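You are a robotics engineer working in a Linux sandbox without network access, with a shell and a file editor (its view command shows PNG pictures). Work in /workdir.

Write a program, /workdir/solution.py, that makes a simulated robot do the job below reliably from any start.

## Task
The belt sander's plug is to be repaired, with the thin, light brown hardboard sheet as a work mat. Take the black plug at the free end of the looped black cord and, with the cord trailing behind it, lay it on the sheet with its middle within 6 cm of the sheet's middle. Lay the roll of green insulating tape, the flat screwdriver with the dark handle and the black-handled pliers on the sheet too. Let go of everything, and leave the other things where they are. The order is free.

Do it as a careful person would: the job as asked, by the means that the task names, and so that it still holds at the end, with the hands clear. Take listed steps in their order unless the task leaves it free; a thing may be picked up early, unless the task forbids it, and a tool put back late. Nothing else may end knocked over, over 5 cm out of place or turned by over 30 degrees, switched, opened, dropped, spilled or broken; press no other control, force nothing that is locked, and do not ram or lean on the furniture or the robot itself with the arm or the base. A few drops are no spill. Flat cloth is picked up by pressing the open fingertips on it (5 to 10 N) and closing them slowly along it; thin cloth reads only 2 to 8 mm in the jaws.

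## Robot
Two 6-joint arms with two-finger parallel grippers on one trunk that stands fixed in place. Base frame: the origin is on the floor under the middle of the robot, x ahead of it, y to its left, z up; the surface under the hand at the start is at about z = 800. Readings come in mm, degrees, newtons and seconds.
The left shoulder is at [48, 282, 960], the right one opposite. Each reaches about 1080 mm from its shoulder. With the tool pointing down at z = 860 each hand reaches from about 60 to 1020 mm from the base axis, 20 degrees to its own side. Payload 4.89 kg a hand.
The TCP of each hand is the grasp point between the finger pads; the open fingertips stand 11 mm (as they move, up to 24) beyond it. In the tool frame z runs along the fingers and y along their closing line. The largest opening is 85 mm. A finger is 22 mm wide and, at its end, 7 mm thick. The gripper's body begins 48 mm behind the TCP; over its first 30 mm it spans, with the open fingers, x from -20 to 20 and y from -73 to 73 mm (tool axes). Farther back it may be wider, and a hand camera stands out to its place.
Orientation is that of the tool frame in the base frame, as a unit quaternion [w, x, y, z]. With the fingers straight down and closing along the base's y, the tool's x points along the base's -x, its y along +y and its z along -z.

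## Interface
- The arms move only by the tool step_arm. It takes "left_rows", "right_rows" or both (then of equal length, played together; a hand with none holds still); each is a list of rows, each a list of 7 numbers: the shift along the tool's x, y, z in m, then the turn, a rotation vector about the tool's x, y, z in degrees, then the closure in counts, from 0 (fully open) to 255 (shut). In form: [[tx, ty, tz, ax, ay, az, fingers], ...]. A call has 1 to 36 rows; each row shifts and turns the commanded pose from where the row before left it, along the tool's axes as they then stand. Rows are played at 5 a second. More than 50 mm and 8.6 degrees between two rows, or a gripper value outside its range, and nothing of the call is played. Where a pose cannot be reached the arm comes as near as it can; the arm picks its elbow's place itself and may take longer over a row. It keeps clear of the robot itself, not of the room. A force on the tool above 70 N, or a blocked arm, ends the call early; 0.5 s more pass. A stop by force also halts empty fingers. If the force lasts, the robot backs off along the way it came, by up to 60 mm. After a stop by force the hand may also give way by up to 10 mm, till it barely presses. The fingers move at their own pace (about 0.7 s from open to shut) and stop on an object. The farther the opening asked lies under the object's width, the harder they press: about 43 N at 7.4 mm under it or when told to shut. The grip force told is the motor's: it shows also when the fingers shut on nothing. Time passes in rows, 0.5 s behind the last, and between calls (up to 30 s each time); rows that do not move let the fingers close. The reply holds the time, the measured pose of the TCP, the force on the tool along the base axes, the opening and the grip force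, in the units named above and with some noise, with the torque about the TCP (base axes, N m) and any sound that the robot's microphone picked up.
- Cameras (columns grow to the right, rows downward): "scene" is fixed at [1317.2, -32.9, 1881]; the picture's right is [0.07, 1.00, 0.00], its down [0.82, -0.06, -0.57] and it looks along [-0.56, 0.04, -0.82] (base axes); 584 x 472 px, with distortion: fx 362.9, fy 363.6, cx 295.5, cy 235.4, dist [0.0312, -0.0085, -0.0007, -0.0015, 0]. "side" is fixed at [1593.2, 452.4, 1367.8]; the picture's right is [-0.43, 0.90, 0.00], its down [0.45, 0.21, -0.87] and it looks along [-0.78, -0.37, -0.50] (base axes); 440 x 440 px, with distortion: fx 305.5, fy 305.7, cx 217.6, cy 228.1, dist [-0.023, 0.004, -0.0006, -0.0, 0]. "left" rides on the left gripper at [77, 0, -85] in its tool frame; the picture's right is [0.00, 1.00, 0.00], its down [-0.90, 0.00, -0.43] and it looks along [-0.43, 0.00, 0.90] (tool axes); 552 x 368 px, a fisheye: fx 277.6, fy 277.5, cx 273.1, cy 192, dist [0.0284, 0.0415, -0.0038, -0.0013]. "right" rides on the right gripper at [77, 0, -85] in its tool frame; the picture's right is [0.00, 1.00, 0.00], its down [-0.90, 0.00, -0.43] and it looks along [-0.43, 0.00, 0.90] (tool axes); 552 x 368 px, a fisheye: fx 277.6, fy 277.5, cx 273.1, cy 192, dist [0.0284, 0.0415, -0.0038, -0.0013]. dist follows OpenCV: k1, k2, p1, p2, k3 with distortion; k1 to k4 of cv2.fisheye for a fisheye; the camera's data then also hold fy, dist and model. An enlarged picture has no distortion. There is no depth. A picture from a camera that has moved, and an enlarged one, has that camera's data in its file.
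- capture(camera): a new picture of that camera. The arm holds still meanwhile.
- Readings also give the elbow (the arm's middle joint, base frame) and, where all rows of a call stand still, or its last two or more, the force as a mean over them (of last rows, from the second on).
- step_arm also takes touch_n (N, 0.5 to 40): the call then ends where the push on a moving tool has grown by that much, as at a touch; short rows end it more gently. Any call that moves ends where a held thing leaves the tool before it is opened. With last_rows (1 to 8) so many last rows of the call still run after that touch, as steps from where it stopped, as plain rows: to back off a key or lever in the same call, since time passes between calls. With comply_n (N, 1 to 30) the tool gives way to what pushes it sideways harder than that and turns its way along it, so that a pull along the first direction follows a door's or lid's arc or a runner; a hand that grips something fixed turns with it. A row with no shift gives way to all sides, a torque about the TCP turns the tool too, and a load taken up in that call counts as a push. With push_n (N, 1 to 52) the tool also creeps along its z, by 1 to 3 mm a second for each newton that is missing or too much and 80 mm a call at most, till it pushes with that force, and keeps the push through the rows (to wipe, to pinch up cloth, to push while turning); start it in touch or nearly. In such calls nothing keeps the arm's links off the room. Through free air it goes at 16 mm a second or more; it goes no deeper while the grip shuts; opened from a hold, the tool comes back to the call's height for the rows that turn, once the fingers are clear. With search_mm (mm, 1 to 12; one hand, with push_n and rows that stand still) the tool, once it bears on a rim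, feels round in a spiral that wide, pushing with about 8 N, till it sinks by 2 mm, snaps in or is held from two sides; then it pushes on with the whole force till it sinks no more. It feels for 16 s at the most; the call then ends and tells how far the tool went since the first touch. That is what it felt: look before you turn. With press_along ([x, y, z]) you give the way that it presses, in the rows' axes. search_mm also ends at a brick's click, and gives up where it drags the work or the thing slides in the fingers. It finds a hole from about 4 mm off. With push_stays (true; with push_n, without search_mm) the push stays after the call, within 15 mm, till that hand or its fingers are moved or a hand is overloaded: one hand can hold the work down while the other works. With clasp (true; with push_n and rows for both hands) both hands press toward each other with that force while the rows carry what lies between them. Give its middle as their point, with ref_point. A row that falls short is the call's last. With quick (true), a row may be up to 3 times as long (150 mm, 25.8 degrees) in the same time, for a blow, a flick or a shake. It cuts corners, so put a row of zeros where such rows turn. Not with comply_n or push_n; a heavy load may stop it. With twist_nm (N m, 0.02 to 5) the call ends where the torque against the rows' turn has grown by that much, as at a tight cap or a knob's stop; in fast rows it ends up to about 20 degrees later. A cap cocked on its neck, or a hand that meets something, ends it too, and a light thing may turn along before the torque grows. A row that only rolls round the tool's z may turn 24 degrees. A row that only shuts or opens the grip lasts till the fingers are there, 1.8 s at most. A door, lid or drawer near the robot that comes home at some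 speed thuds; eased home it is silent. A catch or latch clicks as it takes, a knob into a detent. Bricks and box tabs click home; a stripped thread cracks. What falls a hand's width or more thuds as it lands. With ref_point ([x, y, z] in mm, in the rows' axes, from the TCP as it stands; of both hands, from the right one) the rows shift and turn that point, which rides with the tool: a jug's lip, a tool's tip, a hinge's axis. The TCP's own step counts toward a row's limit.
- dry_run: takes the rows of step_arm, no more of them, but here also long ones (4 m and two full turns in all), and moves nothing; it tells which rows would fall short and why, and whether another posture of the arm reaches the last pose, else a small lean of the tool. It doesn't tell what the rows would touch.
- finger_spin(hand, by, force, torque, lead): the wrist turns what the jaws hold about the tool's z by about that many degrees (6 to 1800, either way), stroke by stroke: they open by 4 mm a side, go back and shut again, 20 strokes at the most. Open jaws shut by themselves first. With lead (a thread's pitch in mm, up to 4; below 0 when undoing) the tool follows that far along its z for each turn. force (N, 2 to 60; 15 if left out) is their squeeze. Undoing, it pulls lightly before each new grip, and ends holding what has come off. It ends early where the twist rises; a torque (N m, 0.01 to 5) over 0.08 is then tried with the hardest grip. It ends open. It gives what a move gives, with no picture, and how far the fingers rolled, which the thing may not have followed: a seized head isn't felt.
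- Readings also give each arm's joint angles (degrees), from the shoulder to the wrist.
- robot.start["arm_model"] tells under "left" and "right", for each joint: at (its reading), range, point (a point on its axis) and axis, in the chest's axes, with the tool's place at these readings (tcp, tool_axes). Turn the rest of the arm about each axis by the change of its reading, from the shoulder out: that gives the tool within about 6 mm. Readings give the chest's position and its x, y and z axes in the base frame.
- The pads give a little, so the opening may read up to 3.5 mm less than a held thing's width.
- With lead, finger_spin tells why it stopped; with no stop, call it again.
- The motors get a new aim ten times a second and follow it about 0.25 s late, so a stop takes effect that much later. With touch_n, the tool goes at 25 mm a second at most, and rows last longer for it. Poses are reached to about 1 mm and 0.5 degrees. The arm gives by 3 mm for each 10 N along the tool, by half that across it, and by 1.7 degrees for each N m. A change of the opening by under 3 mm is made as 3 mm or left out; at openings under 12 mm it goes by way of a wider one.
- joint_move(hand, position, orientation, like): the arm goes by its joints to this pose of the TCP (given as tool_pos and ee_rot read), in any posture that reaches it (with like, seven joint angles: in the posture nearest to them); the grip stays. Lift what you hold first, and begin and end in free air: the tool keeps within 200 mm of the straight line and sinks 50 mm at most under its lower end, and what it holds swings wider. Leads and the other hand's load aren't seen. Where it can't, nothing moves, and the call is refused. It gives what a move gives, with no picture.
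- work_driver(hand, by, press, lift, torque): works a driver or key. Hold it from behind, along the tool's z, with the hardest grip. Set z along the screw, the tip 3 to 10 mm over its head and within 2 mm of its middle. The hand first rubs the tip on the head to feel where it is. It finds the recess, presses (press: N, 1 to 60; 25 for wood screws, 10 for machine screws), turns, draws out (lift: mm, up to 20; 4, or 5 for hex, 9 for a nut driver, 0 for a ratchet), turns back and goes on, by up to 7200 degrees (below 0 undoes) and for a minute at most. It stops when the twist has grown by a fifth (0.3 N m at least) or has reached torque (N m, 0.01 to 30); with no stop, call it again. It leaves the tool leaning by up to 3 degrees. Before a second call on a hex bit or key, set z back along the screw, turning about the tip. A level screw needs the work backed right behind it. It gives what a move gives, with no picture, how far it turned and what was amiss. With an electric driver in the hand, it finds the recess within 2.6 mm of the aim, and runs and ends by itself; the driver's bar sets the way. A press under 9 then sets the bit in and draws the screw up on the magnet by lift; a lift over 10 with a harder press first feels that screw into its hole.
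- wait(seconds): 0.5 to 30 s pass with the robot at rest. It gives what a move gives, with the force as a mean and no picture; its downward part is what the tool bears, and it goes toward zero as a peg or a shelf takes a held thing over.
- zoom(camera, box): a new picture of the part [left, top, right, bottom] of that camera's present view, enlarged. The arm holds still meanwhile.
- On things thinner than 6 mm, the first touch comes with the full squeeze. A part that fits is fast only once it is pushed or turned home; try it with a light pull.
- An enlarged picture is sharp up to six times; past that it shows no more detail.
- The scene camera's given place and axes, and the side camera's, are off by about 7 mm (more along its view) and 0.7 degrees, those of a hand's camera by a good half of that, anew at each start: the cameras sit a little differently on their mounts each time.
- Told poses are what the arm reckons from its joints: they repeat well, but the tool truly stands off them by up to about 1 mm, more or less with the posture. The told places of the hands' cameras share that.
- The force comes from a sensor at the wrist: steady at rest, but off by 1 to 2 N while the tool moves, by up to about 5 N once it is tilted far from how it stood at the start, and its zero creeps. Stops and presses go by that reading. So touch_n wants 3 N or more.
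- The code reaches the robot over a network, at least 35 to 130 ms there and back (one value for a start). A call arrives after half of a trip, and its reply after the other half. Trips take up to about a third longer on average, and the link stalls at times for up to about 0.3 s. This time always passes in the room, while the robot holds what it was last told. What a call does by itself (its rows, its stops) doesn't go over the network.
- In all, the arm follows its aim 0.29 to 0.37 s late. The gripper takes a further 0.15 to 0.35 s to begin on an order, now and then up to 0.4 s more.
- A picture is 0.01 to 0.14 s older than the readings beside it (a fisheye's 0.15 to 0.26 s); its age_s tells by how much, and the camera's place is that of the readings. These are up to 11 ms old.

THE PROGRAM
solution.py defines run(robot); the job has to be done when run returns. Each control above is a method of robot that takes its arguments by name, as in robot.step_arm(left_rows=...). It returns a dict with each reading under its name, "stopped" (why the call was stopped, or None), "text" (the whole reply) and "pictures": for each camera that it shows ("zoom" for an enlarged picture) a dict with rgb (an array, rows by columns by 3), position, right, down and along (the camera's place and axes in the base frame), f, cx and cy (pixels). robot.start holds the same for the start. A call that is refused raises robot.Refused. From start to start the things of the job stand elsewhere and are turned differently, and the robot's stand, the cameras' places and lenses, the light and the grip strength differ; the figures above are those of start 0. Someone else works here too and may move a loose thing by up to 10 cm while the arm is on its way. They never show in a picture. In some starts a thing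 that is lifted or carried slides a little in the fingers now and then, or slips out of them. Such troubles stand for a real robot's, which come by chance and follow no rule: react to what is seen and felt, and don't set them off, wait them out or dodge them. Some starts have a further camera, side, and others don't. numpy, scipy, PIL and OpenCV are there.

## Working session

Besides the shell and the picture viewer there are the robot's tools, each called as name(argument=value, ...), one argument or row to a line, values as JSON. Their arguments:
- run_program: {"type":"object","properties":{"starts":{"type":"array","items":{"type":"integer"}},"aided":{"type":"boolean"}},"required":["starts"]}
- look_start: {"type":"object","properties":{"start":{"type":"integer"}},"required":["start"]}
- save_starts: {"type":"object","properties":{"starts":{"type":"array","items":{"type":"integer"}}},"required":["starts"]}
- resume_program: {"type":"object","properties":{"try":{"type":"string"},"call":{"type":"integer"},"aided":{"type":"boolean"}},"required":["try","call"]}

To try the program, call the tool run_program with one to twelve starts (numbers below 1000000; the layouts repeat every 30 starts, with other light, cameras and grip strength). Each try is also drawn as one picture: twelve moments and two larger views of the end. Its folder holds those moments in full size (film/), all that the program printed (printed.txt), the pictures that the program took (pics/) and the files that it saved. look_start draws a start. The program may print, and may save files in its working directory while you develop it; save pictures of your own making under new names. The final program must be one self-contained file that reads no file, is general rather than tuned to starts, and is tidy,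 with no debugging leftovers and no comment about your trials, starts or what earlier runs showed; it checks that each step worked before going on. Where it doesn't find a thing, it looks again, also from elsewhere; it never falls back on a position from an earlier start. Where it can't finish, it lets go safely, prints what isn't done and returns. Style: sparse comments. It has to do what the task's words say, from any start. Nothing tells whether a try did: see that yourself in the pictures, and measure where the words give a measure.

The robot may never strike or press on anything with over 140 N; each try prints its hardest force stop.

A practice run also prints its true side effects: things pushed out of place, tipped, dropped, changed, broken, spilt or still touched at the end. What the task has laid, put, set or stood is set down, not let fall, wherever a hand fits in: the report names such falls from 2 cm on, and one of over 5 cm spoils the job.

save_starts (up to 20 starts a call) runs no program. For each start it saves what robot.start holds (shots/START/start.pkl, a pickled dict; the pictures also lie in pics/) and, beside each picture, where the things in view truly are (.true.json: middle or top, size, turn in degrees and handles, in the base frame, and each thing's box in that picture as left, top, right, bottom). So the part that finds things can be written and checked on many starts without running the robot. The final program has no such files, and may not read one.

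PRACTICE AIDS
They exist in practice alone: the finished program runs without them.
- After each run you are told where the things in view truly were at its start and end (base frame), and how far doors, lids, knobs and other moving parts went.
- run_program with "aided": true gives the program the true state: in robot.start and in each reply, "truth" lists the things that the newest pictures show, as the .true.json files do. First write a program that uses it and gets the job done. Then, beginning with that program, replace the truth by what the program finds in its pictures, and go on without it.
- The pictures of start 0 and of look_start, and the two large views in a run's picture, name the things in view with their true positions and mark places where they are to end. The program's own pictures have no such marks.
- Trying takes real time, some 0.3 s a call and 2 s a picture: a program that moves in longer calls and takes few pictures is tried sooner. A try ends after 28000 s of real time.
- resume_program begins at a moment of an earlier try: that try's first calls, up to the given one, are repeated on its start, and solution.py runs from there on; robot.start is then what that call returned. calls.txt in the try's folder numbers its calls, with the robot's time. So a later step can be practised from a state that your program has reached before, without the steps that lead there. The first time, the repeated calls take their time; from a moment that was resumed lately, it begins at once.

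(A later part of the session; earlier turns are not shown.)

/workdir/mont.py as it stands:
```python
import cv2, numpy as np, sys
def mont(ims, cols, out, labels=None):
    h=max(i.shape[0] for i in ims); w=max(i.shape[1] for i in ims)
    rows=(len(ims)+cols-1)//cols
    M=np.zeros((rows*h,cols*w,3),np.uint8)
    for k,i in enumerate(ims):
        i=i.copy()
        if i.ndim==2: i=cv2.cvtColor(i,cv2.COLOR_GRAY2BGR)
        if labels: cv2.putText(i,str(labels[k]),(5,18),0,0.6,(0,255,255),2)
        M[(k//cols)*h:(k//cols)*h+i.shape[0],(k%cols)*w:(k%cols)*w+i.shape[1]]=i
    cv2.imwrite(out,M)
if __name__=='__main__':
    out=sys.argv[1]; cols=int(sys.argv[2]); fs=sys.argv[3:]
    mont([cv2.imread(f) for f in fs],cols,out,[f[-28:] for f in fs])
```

View /workdir/my/sc6.png

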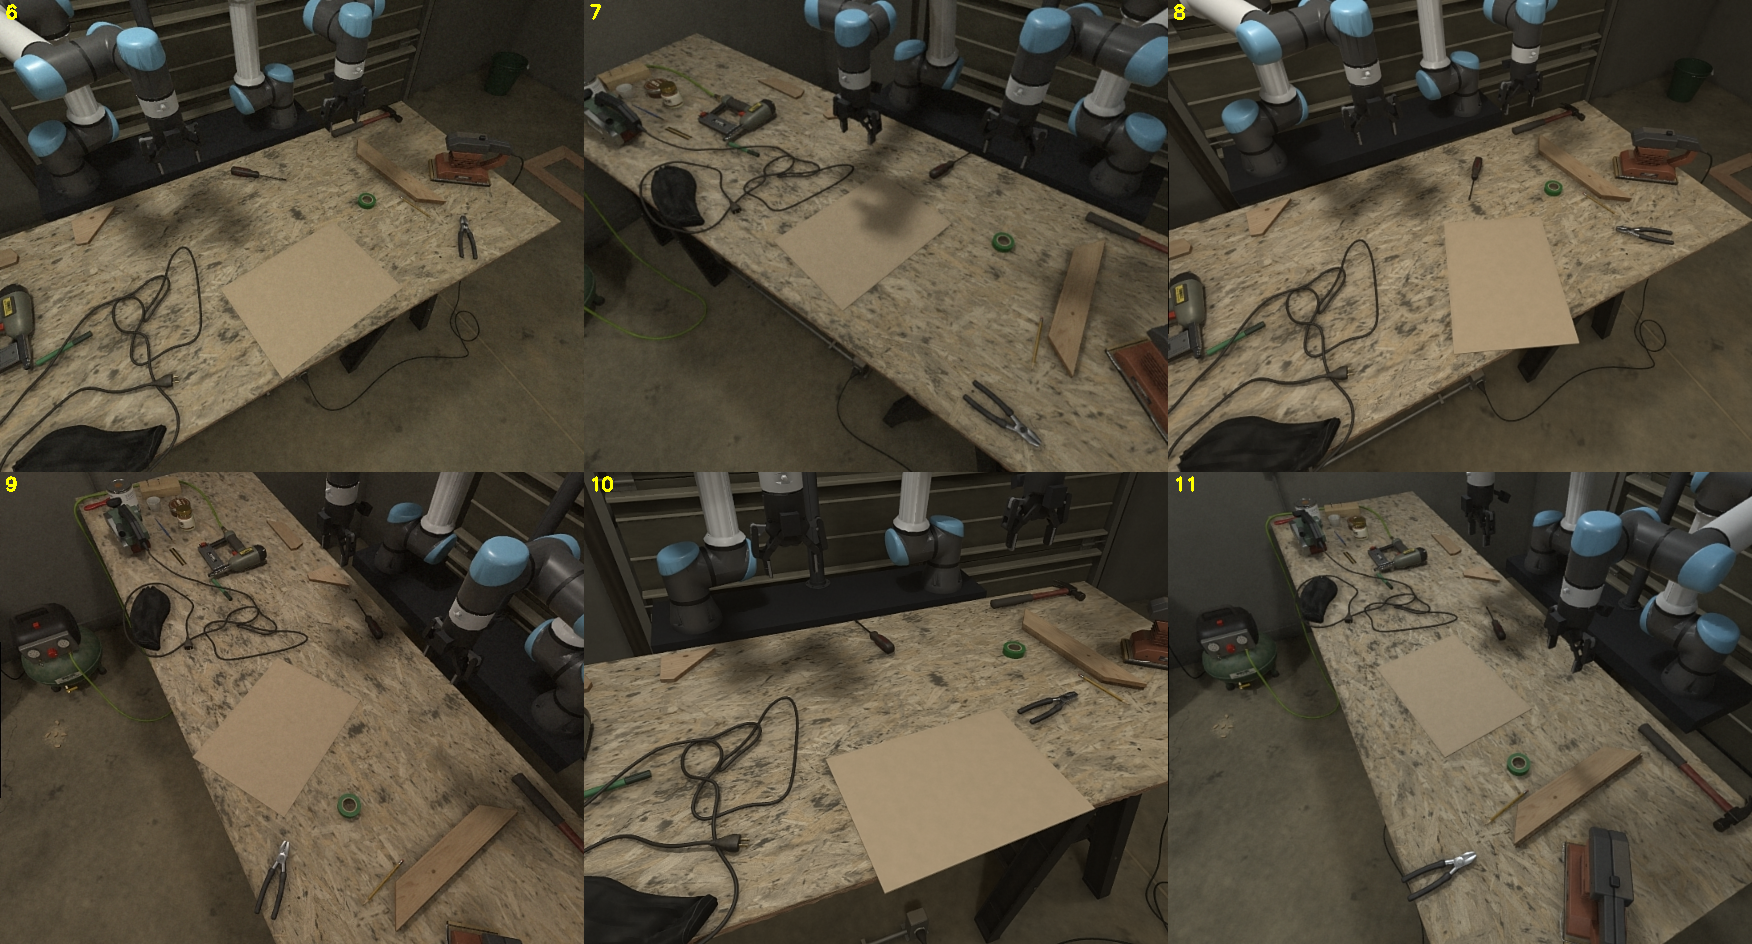

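View /workdir/my/sc12.png

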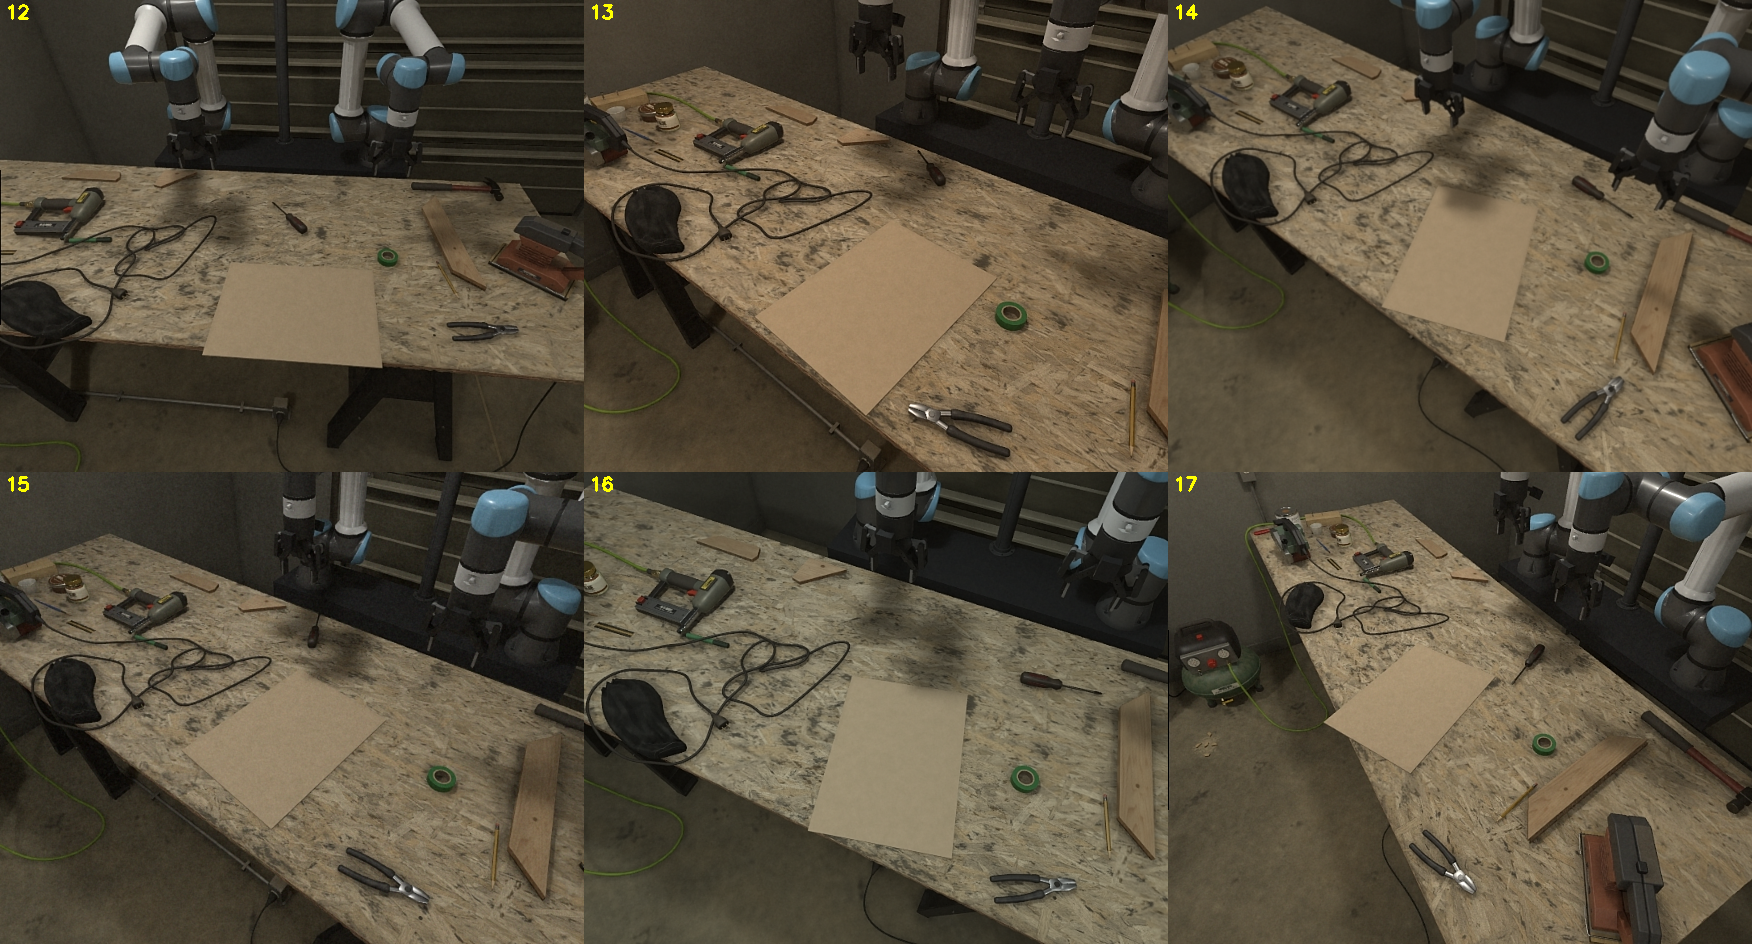

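```bash
cd /workdir; ls; cat > solution.py <<'E'
import numpy as np, pickle
from scipy.spatial.transform import Rotation as Rot

def R_of(q): return Rot.from_quat([q[1],q[2],q[3],q[0]])
def down(yaw): return Rot.from_euler('z',yaw,degrees=True)*R_of([0,0,1,0])
class B:
    def __init__(s,robot): s.r=robot; s.s=robot.start; s.g={'left':0,'right':0}
    def rows(s,h,p,R,step=45):
        p0=np.array(s.s[h+'_tool_pos']); R0=R_of(s.s[h+'_ee_rot'])
        rv=(R0.inv()*R).as_rotvec(degrees=True)
        n=int(max(1,np.ceil(np.linalg.norm(p-p0)/step),np.ceil(np.linalg.norm(rv)/8)))
        out=[]
        for i in range(n):
            Ri=R0*Rot.from_rotvec(rv*i/n,degrees=True)
            out.append([*(Ri.inv().apply((p-p0)/n)/1000),*(rv/n),s.g[h]])
        return [[float(v) for v in r] for r in out]
    def go(s,h,p,R,**k):
        s.s=s.r.step_arm(**{h+'_rows':s.rows(h,np.array(p,float),R)},**k); return s.s
def run(robot):
    b=B(robot)
    T={t['name']:t for t in robot.start['truth']} if isinstance(robot.start['truth'],list) else robot.start['truth']
    print(T)
    print(dir(robot))
    for tgt in ([1041,533,810],[1025,618,810],[947,650,810],[1025,618,950],[1100,700,810],[1150,700,810],[330,0,810],[330,-200,810],[900,-100,810]):
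        r=robot.dry_run(left_rows=b.rows('left',np.array(tgt,float),down(0)))
        print(tgt,r['text'], list(r))
    z=robot.zoom(camera='scene',box=[0,220,240,420])
    print(z['text'], {k:{a:(v if a!='rgb' else v.shape) for a,v in p.items()} for k,p in z['pictures'].items()})
    r=b.go('right',[900,-500,1050],down(0))
    print(r['text'],list(r['pictures']))
    r=robot.capture(camera='right'); print(r['text'])
    r=b.go('right',[900,-750,1100],down(0))
    r=robot.capture(camera='right'); print(r['truth'])
    r=b.go('right',[907,-507,920],down(0))
    r=robot.capture(camera='right')
    z=robot.zoom(camera='right',box=[180,110,364,233])
    print(z['text'], {k:{a:(v if a!='rgb' else v.shape) for a,v in p.items()} for k,p in z['pictures'].items()})
E
```

```text
mont.py
my
pics
shots
start0
```

run_program(
  starts=[0],
  aided=true,
)

```text
start 0: the program ran to its end; ended at 9 s after 17 calls; force stops 0; side effects: none; picture: runs/002_start0/film.png
truly, at the start (base frame, mm): belt sander plug middle [907.0, -507.0, 812.0], turned -18.0 degrees; hardboard panel middle [803.0, -34.0, 802.0], turned 57.0 degrees; insulating tape middle [562.0, 301.0, 809.0], turned -2.0 degrees; flat screwdriver middle [310.0, 16.0, 813.0], turned 167.0 degrees; pliers middle [1011.0, 509.0, 808.0], turned 92.0 degrees; short mitred rail middle [584.0, 469.0, 819.0], turned -172.0 degrees; short mitred rail middle [580.0, 473.0, 806.0], turned -172.0 degrees; pencil middle [761.0, 441.0, 804.0], turned 103.0 degrees
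truly, at the end (base frame, mm): belt sander plug middle [907.0, -507.0, 812.0], turned -18.0 degrees; hardboard panel middle [803.0, -34.0, 802.0], turned 57.0 degrees; insulating tape middle [562.0, 301.0, 809.0], turned -2.0 degrees; flat screwdriver middle [310.0, 16.0, 813.0], turned 167.0 degrees; pliers middle [1011.0, 509.0, 808.0], turned 92.0 degrees; belt sander cord middle [790.0, -581.0, 808.0]; black dust bag middle [984.0, -692.0, 819.0]; marker cap middle [691.0, -658.0, 809.0], turned -103.0 degrees; marker pen middle [699.0, -725.0, 808.0], turned -102.0 degrees; short mitred rail middle [584.0, 469.0, 819.0], turned -172.0 degrees; safety tip middle [710.0, -782.0, 823.0], slid to -0.0 (shut 0.0, open 5.0); short mitred rail middle [580.0, 473.0, 806.0], turned -172.0 degrees; pencil middle [761.0, 441.0, 804.0], turned 103.0 degrees
truly, parts that move: safety tip slides from 0 (shut) to 5 (open) mm: -0 at the start, -0 to -0 on the way, -0 at the end
s allow a turn about the tool's z of: [190.0, -160.0]
chest position: [0.0, 0.0, 960.1]
chest axes: [[1.0, 0.0, 0.0001], [0.0, 1.0, -0.0001], [-0.0001, 0.0001, 1.0]] []
taken
[{'name': 'belt sander plug', 'centre': [907.0, -507.0, 812.0], 'size': [31.0, 23.0, 50.0], 'yaw': -18.0, 'tilt': 87, 'foot_top_z': [798.0, 826.0]}, {'name': 'hardboard panel', 'centre': [803.0, -34.0, 802.0], 'size': [440.0, 320.0, 4.0], 'yaw': 57.0, 'tilt': 0, 'foot_top_z': [800.0, 804.0]}, {'name': 'insulating tape', 'centre': [562.0, 301.0, 809.0], 'size': [62.0, 62.0, 19.0], 'yaw': -2.0, 'tilt': 0, 'foot_top_z': [800.0, 819.0]}, {'name': 'flat screwdriver', 'centre': [310.0, 16.0, 813.0], 'size': [215.0, 32.0, 32.0], 'yaw': 167.0, 'tilt': 5, 'foot_top_z': [792.0, 834.0]}, {'name': 'pliers', 'centre': [1011.0, 509.0, 808.0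], 'size': [173.0, 40.0, 16.0], 'yaw': 92.0, 'tilt': 1, 'foot_top_z': [798.0, 817.0], 'handles': [[1005.0, 469.0, 807.0]]}, {'name': 'belt sander cord', 'centre': [790.0, -581.0, 808.0], 'corners': [[529.0, -330.0, 804.0], [881.0, -965.0, 873.0], [1082.0, -695.0, 789.0], [612.0, -321.0, 804.0]], 'top_z': 873.0}, {'name': 'black dust bag', 'centre': [984.0, -692.0, 819.0], 'corners': [[893.0, -757.0, 810.0], [963.0, -831.0, 808.0], [1063.0, -591.0, 807.0], [1006.0, -529.0, 815.0]], 'top_z': 852.0}, {'name': 'marker cap', 'centre': [691.0, -658.0, 809.0], 'size': [18.0, 16.0, 46.0], 'yaw': -103.0, 'tilt': 89, 'foot_top_z': [800.0, 819.0]}, {'name': 'short mitred rail', 'centre': [584.0, 469.0, 819.0], 'size': [452.0, 72.0, 13.0], 'yaw': -172.0, 'tilt': 0, 'foot_top_z': [813.0, 826.0]}, {'name': 'short mitred rail', 'centre': [580.0, 473.0, 806.0], 'size': [452.0, 72.0, 13.0], 'yaw': -172.0, 'tilt': 0, 'foot_top_z': [800.0, 813.0]}, {'name': 'marker pen', 'centre': [699.0, -725.0, 808.0], 'size': [14.0, 14.0, 88.0], 'yaw': -102.0, 'tilt': 89, 'foot_top_z': [800.0, 815.0]}, {'name': 'safety tip', 'centre': [710.0, -782.0, 823.0], 'moves': 'slides', 'axis': [-1.0, 0.0, 0.08], 'now': -0.0, 'shut_open': [0.0, 5.0]}, {'name': 'pencil', 'centre': [761.0, 441.0, 804.0], 'size': [8.0, 7.0, 147.0], 'yaw': 103.0, 'tilt': 90, 'foot_top_z': [800.0, 808.0]}]
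2.82 times; it has an f, cx and cy of its own {'zoom': {'position': array([ 830.5, -506.7, 1004.9]), 'right': array([1.e-04, 1.e+00, 4.e-04]), 'down': array([ 9.032e-01, -2.000e-04,  4.291e-01]), 'along': array([ 4.291e-01,  3.000e-04, -9.032e-01]), 'f': 784.0, 'cx': 279.3, 'cy': 338.5, 'age_s': 0.23, 'rgb': (552, 552, 3)}}
```

```bash
cd /workdir; ls runs runs/002_start0 runs/002_start0/*/; cut -c1-700 runs/002_start0/printed.txt | sed -n 2,60p; cat runs/002_start0/calls.txt | cut -c1-200; python3 mont.py my/a.png 3 runs/002_start0/pics/00[1-9]*.png runs/002_start0/pics/01*.png
```

```text
runs:
002_start0

runs/002_start0:
calls.txt
film
film.png
pics
printed.txt
solution.py

runs/002_start0/film/:
00_0s.png
01_0s.png
02_0s.png
03_5s.png
04_5s.png
05_5s.png
06_5s.png
07_5s.png
08_5s.png
09_9s.png
10_9s.png
11_9s.png

runs/002_start0/pics/:
000_left.json
000_left.png
000_right.json
000_right.png
000_scene.json
000_scene.png
000_side.json
000_side.png
010_zoom.json
010_zoom.png
012_right.json
012_right.png
015_right.json
015_right.png
017_right.json
017_right.png
018_zoom.json
018_zoom.png
['Refused', '__class__', '__copy__', '__deepcopy__', '__delattr__', '__dict__', '__dir__', '__doc__', '__eq__', '__firstlineno__', '__format__', '__ge__', '__getattr__', '__getattribute__', '__getstate__', '__gt__', '__hash__', '__init__', '__init_subclass__', '__le__', '__lt__', '__module__', '__ne__', '__new__', '__reduce__', '__reduce_ex__', '__repr__', '__setattr__', '__sizeof__', '__static_attributes__', '__str__', '__subclasshook__', '__weakref__', '_answer', '_n', 'start']
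[1041, 533, 810] left hand would fall short: row 13, 14 (row 13: joint 3 at its end (1 is at the shoulder); short by 43.0 mm and 0.0 degrees; no clear posture reaches the last pose from here) ['stopped', 'text', 'left hand would fall short', 'truth', 'pictures']
[1025, 618, 810] left hand would fall short: row 14, 15 (row 14: joint 3 at its end (1 is at the shoulder); short by 42.0 mm and 0.0 degrees; no clear posture reaches the last pose from here) ['stopped', 'text', 'left hand would fall short', 'truth', 'pictures']
[947, 650, 810] every row is in reach ['stopped', 'text', 'every row is in reach', 'truth', 'pictures']
[1025, 618, 950] left hand would fall short: row 12, 13, 14 (row 12: joint 3 at its end (1 is at the shoulder); short by 31.0 mm and 0.0 degrees; no clear posture reaches the last pose from here) ['stopped', 'text', 'left hand would fall short', 'truth', 'pictures']
[1100, 700, 810] left hand would fall short: row 13, 14, 15, 16, 17 (row 13: joint 3 at its end (1 is at the shoulder); short by 28.0 mm and 0.0 degrees; no clear posture reaches the last pose from here) ['stopped', 'text', 'left hand would fall short', 'truth', 'pictures']
[1150, 700, 810] left hand would fall short: row 13, 14, 15, 16, 17, 18 (row 13: joint 3 at its end (1 is at the shoulder); short by 44.0 mm and 0.0 degrees; no clear posture reaches the last pose from here) ['stopped', 'text', 'left hand would fall short', 'truth', 'pictures']
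[330, 0, 810] every row is in reach ['stopped', 'text', 'every row is in reach', 'truth', 'pictures']
[330, -200, 810] every row is in reach ['stopped', 'text', 'every row is in reach', 'truth', 'pictures']
[900, -100, 810] left hand would fall short: row 11, 12 (row 11: joint 3 at its end (1 is at the shoulder); short by 40.0 mm and 0.0 degrees; no clear posture reaches the last pose from here) ['stopped', 'text', 'left hand would fall short', 'truth', 'pictures']
2.40 times; it has an f, cx and cy of its own {'zoom': {'position': array([1317.2,  -32.9, 1881. ]), 'right': array([0.0676, 0.9977, 0.    ]), 'down': array([ 0.8231, -0.0557, -0.5652]), 'along': array([-0.5639,  0.0382, -0.8249]), 'f': 869.4, 'cx': 693.6, 'cy': 36.6, 'age_s': 0.02, 'rgb': (475, 584, 3)}}
clock: 4.8
left_tool_pos: [581.3, 241.2, 1073.8]
left_ee_rot: [0.001, 0.0, 1.0, 0.0]
left_force: [-0.3, -0.1, 0.0]
left_moment: [0.04, -0.03, 0.01]
left_finger_gap: 85.1
left_grip_force: 0.0
left_joint angles: [4.8, 6.5, 0.0, 93.3, 99.8, 90.0, 4.9]
left_elbow: [106.9, 409.2, 1382.0]
right_tool_pos: [900.3, -499.0, 1050.3]
right_ee_rot: [-0.001, 0.0, 1.0, 0.001]
right_force: [-0.5, 0.1, -0.1]
right_moment: [-0.01, -0.08, -0.02]
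right_finger_gap: 85.1
right_grip_force: 0.1
right_joint angles: [-14.5, 56.4, 0.0, 19.3, 75.6, 89.9, -14.6]
right_elbow: [403.7, -502.2, 1195.1]
right joints allow a turn about the tool's z of: [190.0, -160.0]
chest position: [0.0, 0.0, 960.1]
chest axes: [[1.0, 0.0, 0.0001], [0.0, 1.0, -0.0001], [-0.0001, 0.0001, 1.0]] []
taken
[{'name': 'belt sander plug', 'centre': [907.0, -507.0, 812.0], 'size': [31.0, 23.0, 50.0], 'yaw': -18.0, 'tilt': 87, 'foot_top_z': [798.0, 826.0]}, {'name': 'hardboard panel', 'centre': [803.0, -34.0, 802.0], 'size': [440.0, 320.0, 4.0], 'yaw': 57.0, 'tilt': 0, 'foot_top_z': [800.0, 804.0]}, {'name': 'insulating tape', 'centre': [562.0, 301.0, 809.0], 'size': [62.0, 62.0, 19.0], 'yaw': -2.0, 'tilt': 0, 'foot_top_z': [800.0, 819.0]}, {'name': 'flat screwdriver', 'centre': [310.0, 16.0, 813.0], 'size': [215.0, 32.0, 32.0], 'yaw': 167.0, 'tilt': 5, 'foot_top_z': [792.0, 834.0]}, {'name': 'pliers', 'centre': [1011.0, 509.0, 808.0], 'size': [173.0, 40.0, 16.0], 'yaw': 92.0, 'tilt': 1, 'foot_top_
2.82 times; it has an f, cx and cy of its own {'zoom': {'position': array([ 830.5, -506.7, 1004.9]), 'right': array([1.e-04, 1.e+00, 4.e-04]), 'down': array([ 9.032e-01, -2.000e-04,  4.291e-01]), 'along': array([ 4.291e-01,  3.000e-04, -9.032e-01]), 'f': 784.0, 'cx': 279.3, 'cy': 338.5, 'age_s': 0.23, 'rgb': (552, 552, 3)}}
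1 0.1 s dry_run
2 0.2 s dry_run
3 0.4 s dry_run
4 0.7 s dry_run
5 0.9 s dry_run
6 1.1 s dry_run
7 1.2 s dry_run
8 1.4 s dry_run
9 1.6 s dry_run
10 1.7 s zoom
11 4.8 s step_arm
12 5.0 s capture
13 6.4 s step_arm
14 6.5 s capture
15 8.3 s step_arm
16 8.5 s capture
17 8.6 s zoom[ WARN:0@0.010] global loadsave.cpp:275 findDecoder imread_('runs/002_start0/pics/00[1-9]*.png'): can't open/read file: check file path/integrity
Traceback (most recent call last):
  File "/workdir/mont.py", line 14, in <module>
    mont([cv2.imread(f) for f in fs],cols,out,[f[-28:] for f in fs])
    ~~~~^^^^^^^^^^^^^^^^^^^^^^^^^^^^^^^^^^^^^^^^^^^^^^^^^^^^^^^^^^^^
  File "/workdir/mont.py", line 3, in mont
    h=max(i.shape[0] for i in ims); w=max(i.shape[1] for i in ims)
  File "/workdir/mont.py", line 3, in <genexpr>
    h=max(i.shape[0] for i in ims); w=max(i.shape[1] for i in ims)
          ^^^^^^^
AttributeError: 'NoneType' object has no attribute 'shape'
```

```bash
cd /workdir; python3 mont.py my/a.png 3 runs/002_start0/pics/01*.png
```

```text
(no output)
```

View /workdir/my/a.png

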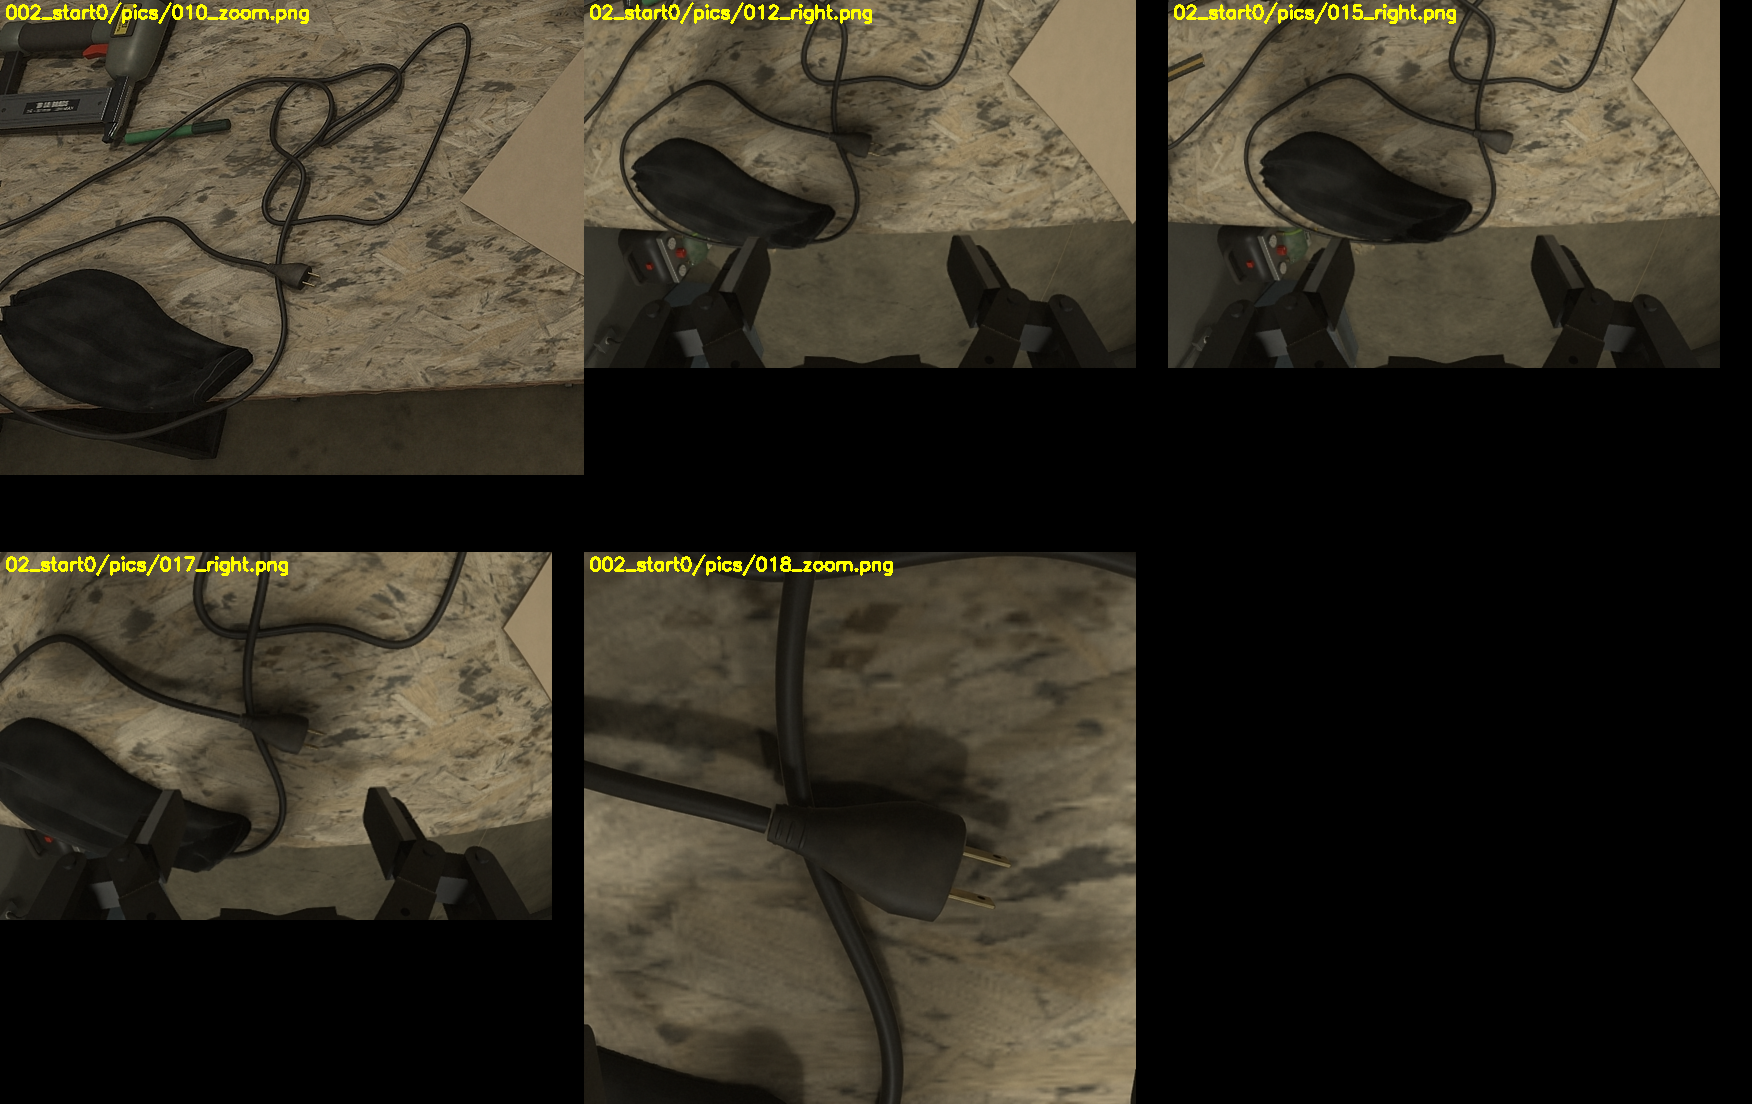

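```bash
cd /workdir; cat > base.py <<'E'
import numpy as np, pickle, cv2
from scipy.spatial.transform import Rotation as Rot

def R_of(q): return Rot.from_quat([q[1],q[2],q[3],q[0]])
def down(yaw,tilt=0,toward=0):
    ax=np.array([np.sin(np.radians(toward)),-np.cos(np.radians(toward)),0])
    return Rot.from_rotvec(ax*tilt,degrees=True)*Rot.from_euler('z',yaw,degrees=True)*R_of([0,0,1,0])
def U(a): return np.array([np.cos(np.radians(a)),np.sin(np.radians(a)),0])
def proj(c,P):
    d=np.asarray(P,float)-c['position']; x=d@c['right']; y=d@c['down']; z=d@c['along']
    return np.stack([c['cx']+c['f']*x/z,c['cy']+c['f']*y/z],-1)
class B:
    def __init__(s,robot): s.r=robot; s.s=robot.start; s.g={'left':0,'right':0}; s.T={}; s.tr(robot.start)
    def tr(s,r):
        for t in r.get('truth',[]): s.T[t['name']]=t
    def pos(s,h): return np.array(s.s[h+'_tool_pos'])
    def rot(s,h): return R_of(s.s[h+'_ee_rot'])
    def rows(s,h,p,R,step=45,turn=8):
        p0=s.pos(h); R0=s.rot(h)
        rv=(R0.inv()*R).as_rotvec(degrees=True)
        n=int(max(1,np.ceil(np.linalg.norm(p-p0)/step),np.ceil(np.linalg.norm(rv)/turn)))
        out=[]
        for i in range(n):
            Ri=R0*Rot.from_rotvec(rv*i/n,degrees=True)
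            out.append([*(Ri.inv().apply((p-p0)/n)/1000),*(rv/n),s.g[h]])
        return [[float(v) for v in r] for r in out]
    def go(s,h,p,R=None,step=45,**k):
        rows=s.rows(h,np.array(p,float),s.rot(h) if R is None else R,step)
        for i in range(0,len(rows),36):
            s.s=s.r.step_arm(**{h+'_rows':rows[i:i+36]},**k)
            if s.s['stopped']: break
        s.say(h,'go %s'%np.round(p)); return s.s
    def say(s,h,w):
        print(w,'t',s.s['clock'],'pos',s.s[h+'_tool_pos'],'F',s.s[h+'_force'],'gap',s.s[h+'_finger_gap'],s.s[h+'_grip_force'],s.s['stopped'],{k:v for k,v in s.s.items() if not k.startswith(('left_','right_','chest','text','truth','pictures','clock','stopped','right joints','left joints'))})
    def grip(s,h,c):
        s.g[h]=c; s.s=s.r.step_arm(**{h+'_rows':[[0,0,0,0,0,0,c]]*2}); s.say(h,'grip %d'%c)
    def zoom(s,pts,cam='scene'):
        c=s.r.start['pictures'][cam]; uv=proj(c,pts); h,w=c['rgb'].shape[:2]
        lo=np.clip(uv.min(0),0,[w,h]); hi=np.clip(uv.max(0),0,[w,h])
        r=s.r.zoom(camera=cam,box=[int(v) for v in (*lo,*hi)]); s.tr(r); return r
    def show(s,*names):
        for n in names: print('    ',{k:v for k,v in s.T.get(n,{}).items() if k!='size'})
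E
cat base.py > solution.py; cat >> solution.py <<'E'
def run(robot):
    b=B(robot); h='right'
    P=np.array(b.T['belt sander plug']['centre']); S=np.array(b.T['hardboard panel']['centre'])
    a=b.T['belt sander plug']['yaw']+90
    def look():
        b.zoom([P+[-300,-420,0],P+[220,-420,0],P+[220,550,0],P+[-300,550,0]]); b.show('belt sander plug','black dust bag')
    for c in (30,60,90,120,150,180,210,240,255,110): b.grip(h,c)
    R=down(a,20,a)
    g=P+12*U(a); g[2]=808; g=g-23*R.apply([0,0,1])
    b.go(h,g+[0,0,80],R); look()
    b.go(h,g,R,touch_n=6)
    b.grip(h,255); robot.capture(camera=h)
    b.go(h,g+[0,0,40],R,step=10); look()
    R2=down(50,20,50)
    e=S+12*U(50); e[2]=812; e=e-23*R2.apply([0,0,1])
    for t in (.25,.5,.75,1):
        aa=a+(50-a)*t
        b.go(h,g+(e-g)*t+[0,0,40],down(aa,20,aa),step=15); look()
    b.go(h,e-[0,0,6],R2,touch_n=4)
    b.grip(h,110)
    b.go(h,e+[-30,-20,100],R2,step=20)
    b.go(h,[450,-400,1100],down(0)); look()
    robot.wait(seconds=10); look()
E
```

```text
(no output)
```

run_program(
  starts=[16],
  aided=true,
)

```text
start 16: the program ran to its end; ended at 56 s after 32 calls; force stops 0; side effects: none; picture: runs/003_start16/film.png
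truly, at the start (base frame, mm): belt sander plug middle [907.0, -457.0, 812.0], turned -18.0 degrees; hardboard panel middle [804.0, -6.0, 802.0], turned 14.0 degrees; insulating tape middle [734.0, 296.0, 809.0], turned -147.0 degrees; flat screwdriver middle [425.0, 313.0, 813.0], turned 101.0 degrees; pliers middle [966.0, 379.0, 808.0], turned 119.0 degrees; short mitred rail middle [584.0, 519.0, 819.0], turned -172.0 degrees; short mitred rail middle [580.0, 523.0, 806.0], turned -172.0 degrees
truly, at the end (base frame, mm): belt sander plug middle [812.0, -20.0, 815.0], turned -10.0 degrees; hardboard panel middle [804.0, -6.0, 802.0], turned 14.0 degrees; insulating tape middle [734.0, 296.0, 809.0], turned -147.0 degrees; flat screwdriver middle [425.0, 313.0, 813.0], turned 101.0 degrees; pliers middle [966.0, 379.0, 808.0], turned 119.0 degrees; knotty offcut middle [310.0, -500.0, 806.0], turned 90.0 degrees; belt sander cord middle [765.0, -417.0, 810.0]; short mitred rail middle [584.0, 519.0, 819.0], turned -172.0 degrees; marker cap middle [717.0, -589.0, 808.0], turned -3.0 degrees; short mitred rail middle [580.0, 523.0, 806.0], turned -172.0 degrees
truly, parts that move: safety tip slides from 0 (shut) to 5 (open) mm: -0 at the start, -0 to -0 on the way, -0 at the end
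, -690.0, 810.0], [931.0, -753.0, 808.0], [1072.0, -537.0, 808.0], [1026.0, -466.0, 815.0]], 'top_z': 852.0}
go [ 857. -228.  872.] t 31.2 pos [857.5, -228.1, 872.2] F [0.4, -0.7, 0.6] gap 30.4 50.7 None {}
     {'name': 'belt sander plug', 'centre': [855.0, -231.0, 853.0], 'yaw': -32.0, 'tilt': 85, 'foot_top_z': [838.0, 867.0]}
     {'name': 'black dust bag', 'centre': [935.0, -561.0, 819.0], 'corners': [[817.0, -580.0, 810.0], [847.0, -662.0, 813.0], [1057.0, -523.0, 809.0], [1042.0, -439.0, 815.0]], 'top_z': 852.0}
go [ 832. -115.  873.] t 33.6 pos [832.1, -114.8, 871.9] F [0.6, -1.1, -0.1] gap 30.4 50.6 None {}
     {'name': 'belt sander plug', 'centre': [829.0, -118.0, 852.0], 'yaw': -38.0, 'tilt': 86, 'foot_top_z': [838.0, 867.0]}
     {'name': 'black dust bag', 'centre': [920.0, -513.0, 819.0], 'corners': [[805.0, -482.0, 810.0], [797.0, -567.0, 816.0], [1047.0, -526.0, 808.0], [1062.0, -442.0, 815.0]], 'top_z': 852.0}
go [807.  -3. 874.] t 36.2 pos [806.9, -3.4, 873.8] F [0.8, -1.4, -0.2] gap 30.4 50.4 None {}
     {'name': 'belt sander plug', 'centre': [804.0, -6.0, 854.0], 'yaw': -43.0, 'tilt': 87, 'foot_top_z': [839.0, 868.0]}
     {'name': 'black dust bag', 'centre': [920.0, -513.0, 819.0], 'corners': [[805.0, -482.0, 810.0], [797.0, -567.0, 816.0], [1047.0, -526.0, 808.0], [1062.0, -442.0, 815.0]], 'top_z': 852.0}
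go [807.  -3. 828.] t 38.8 pos [806.8, -2.4, 836.3] F [0.9, -1.2, 1.3] gap 30.4 50.8 stopped in row 2 (right hand): the force on the tool changed by as much as was asked; the commanded pose now lies on the row's line, as far along as the tool got {}
grip 110 t 40.4 pos [806.8, -2.5, 836.3] F [0.9, -0.4, 1.1] gap 49.3 0.1 None {}
go [777. -23. 934.] t 42.3 pos [776.8, -22.9, 933.4] F [0.9, 0.6, -0.2] gap 48.7 0.1 None {}
go [ 450 -400 1100] t 45.5 pos [449.9, -398.9, 1102.1] F [0.6, 0.1, -0.2] gap 48.7 0.1 None {}
     {'name': 'belt sander plug', 'centre': [812.0, -20.0, 815.0], 'yaw': -10.0, 'tilt': 90, 'foot_top_z': [803.0, 828.0]}
     {'name': 'black dust bag', 'centre': [920.0, -513.0, 819.0], 'corners': [[805.0, -482.0, 810.0], [797.0, -567.0, 816.0], [1047.0, -526.0, 808.0], [1062.0, -442.0, 815.0]], 'top_z': 852.0}
     {'name': 'belt sander plug', 'centre': [812.0, -20.0, 815.0], 'yaw': -10.0, 'tilt': 90, 'foot_top_z': [803.0, 828.0]}
     {'name': 'black dust bag', 'centre': [920.0, -513.0, 819.0], 'corners': [[805.0, -482.0, 810.0], [797.0, -567.0, 816.0], [1047.0, -526.0, 808.0], [1062.0, -442.0, 815.0]], 'top_z': 852.0}
```

```bash
cd /workdir; head -22 runs/003_start16/printed.txt | cut -c1-250; python3 mont.py my/a.png 3 runs/003_start16/pics/0[1-9]*.png
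```

```text
grip 30 t 1.4 pos [543.1, -138.3, 1123.7] F [0.0, 0.1, 0.0] gap 75.3 0.0 None {}
grip 60 t 2.9 pos [543.1, -138.3, 1123.7] F [0.1, -0.1, 0.0] gap 65.1 0.1 None {}
grip 90 t 4.5 pos [543.1, -138.3, 1123.7] F [0.1, -0.1, 0.0] gap 55.2 0.0 None {}
grip 120 t 6.4 pos [543.1, -138.3, 1123.7] F [0.0, -0.1, 0.1] gap 45.3 0.1 None {}
grip 150 t 8.0 pos [543.1, -138.3, 1123.7] F [0.0, 0.0, 0.2] gap 35.3 0.1 None {}
grip 180 t 9.3 pos [543.1, -138.3, 1123.7] F [0.1, 0.0, -0.1] gap 25.1 0.0 None {}
grip 210 t 10.8 pos [543.1, -138.3, 1123.7] F [-0.1, -0.1, -0.1] gap 15.2 0.0 None {}
grip 240 t 12.4 pos [543.1, -138.3, 1123.7] F [0.0, 0.1, -0.1] gap 4.7 0.0 None {}
grip 255 t 13.9 pos [543.1, -138.3, 1123.7] F [0.0, -0.2, -0.1] gap 0.0 40.6 None {}
grip 110 t 15.7 pos [543.1, -138.3, 1123.7] F [-0.2, 0.0, -0.1] gap 48.4 0.0 None {}
go [ 908. -453.  910.] t 19.1 pos [908.3, -453.0, 909.4] F [0.1, 0.2, 0.7] gap 48.4 0.1 None {}
     {'name': 'belt sander plug', 'centre': [907.0, -457.0, 812.0], 'yaw': -18.0, 'tilt': 87, 'foot_top_z': [798.0, 826.0]}
     {'name': 'black dust bag', 'centre': [984.0, -642.0, 819.0], 'corners': [[893.0, -707.0, 810.0], [963.0, -781.0, 808.0], [1063.0, -541.0, 807.0], [1006.0, -479.0, 815.0]], 'top_z': 852.0}
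go [ 908. -453.  830.] t 23.1 pos [908.6, -453.2, 830.4] F [0.2, 0.2, 3.5] gap 48.4 0.1 None {}
grip 255 t 24.8 pos [909.5, -453.7, 832.4] F [4.0, -1.9, 6.5] gap 30.4 50.8 None {}
go [ 908. -453.  870.] t 26.4 pos [907.6, -452.2, 866.7] F [0.4, -0.1, -0.4] gap 30.4 51.0 None {}
     {'name': 'belt sander plug', 'centre': [905.0, -456.0, 847.0], 'yaw': -21.0, 'tilt': 85, 'foot_top_z': [833.0, 862.0]}
     {'name': 'black dust bag', 'centre': [984.0, -642.0, 819.0], 'corners': [[893.0, -707.0, 810.0], [963.0, -781.0, 808.0], [1063.0, -541.0, 807.0], [1006.0, -479.0, 815.0]], 'top_z': 852.0}
go [ 883. -341.  871.] t 28.8 pos [883.4, -341.3, 870.6] F [0.9, -0.3, 0.2] gap 30.4 51.4 None {}
     {'name': 'belt sander plug', 'centre': [881.0, -345.0, 851.0], 'yaw': -26.0, 'tilt': 86, 'foot_top_z': [837.0, 866.0]}
     {'name': 'black dust bag', 'centre': [977.0, -623.0, 819.0], 'corners': [[878.0, -690.0, 810.0], [931.0, -753.0, 808.0], [1072.0, -537.0, 808.0], [1026.0, -466.0, 815.0]], 'top_z': 852.0}
go [ 857. -228.  872.] t 31.2 pos [857.5, -228.1, 872.2] F [0.4, -0.7, 0.6] gap 30.4 50.7 None {}
```

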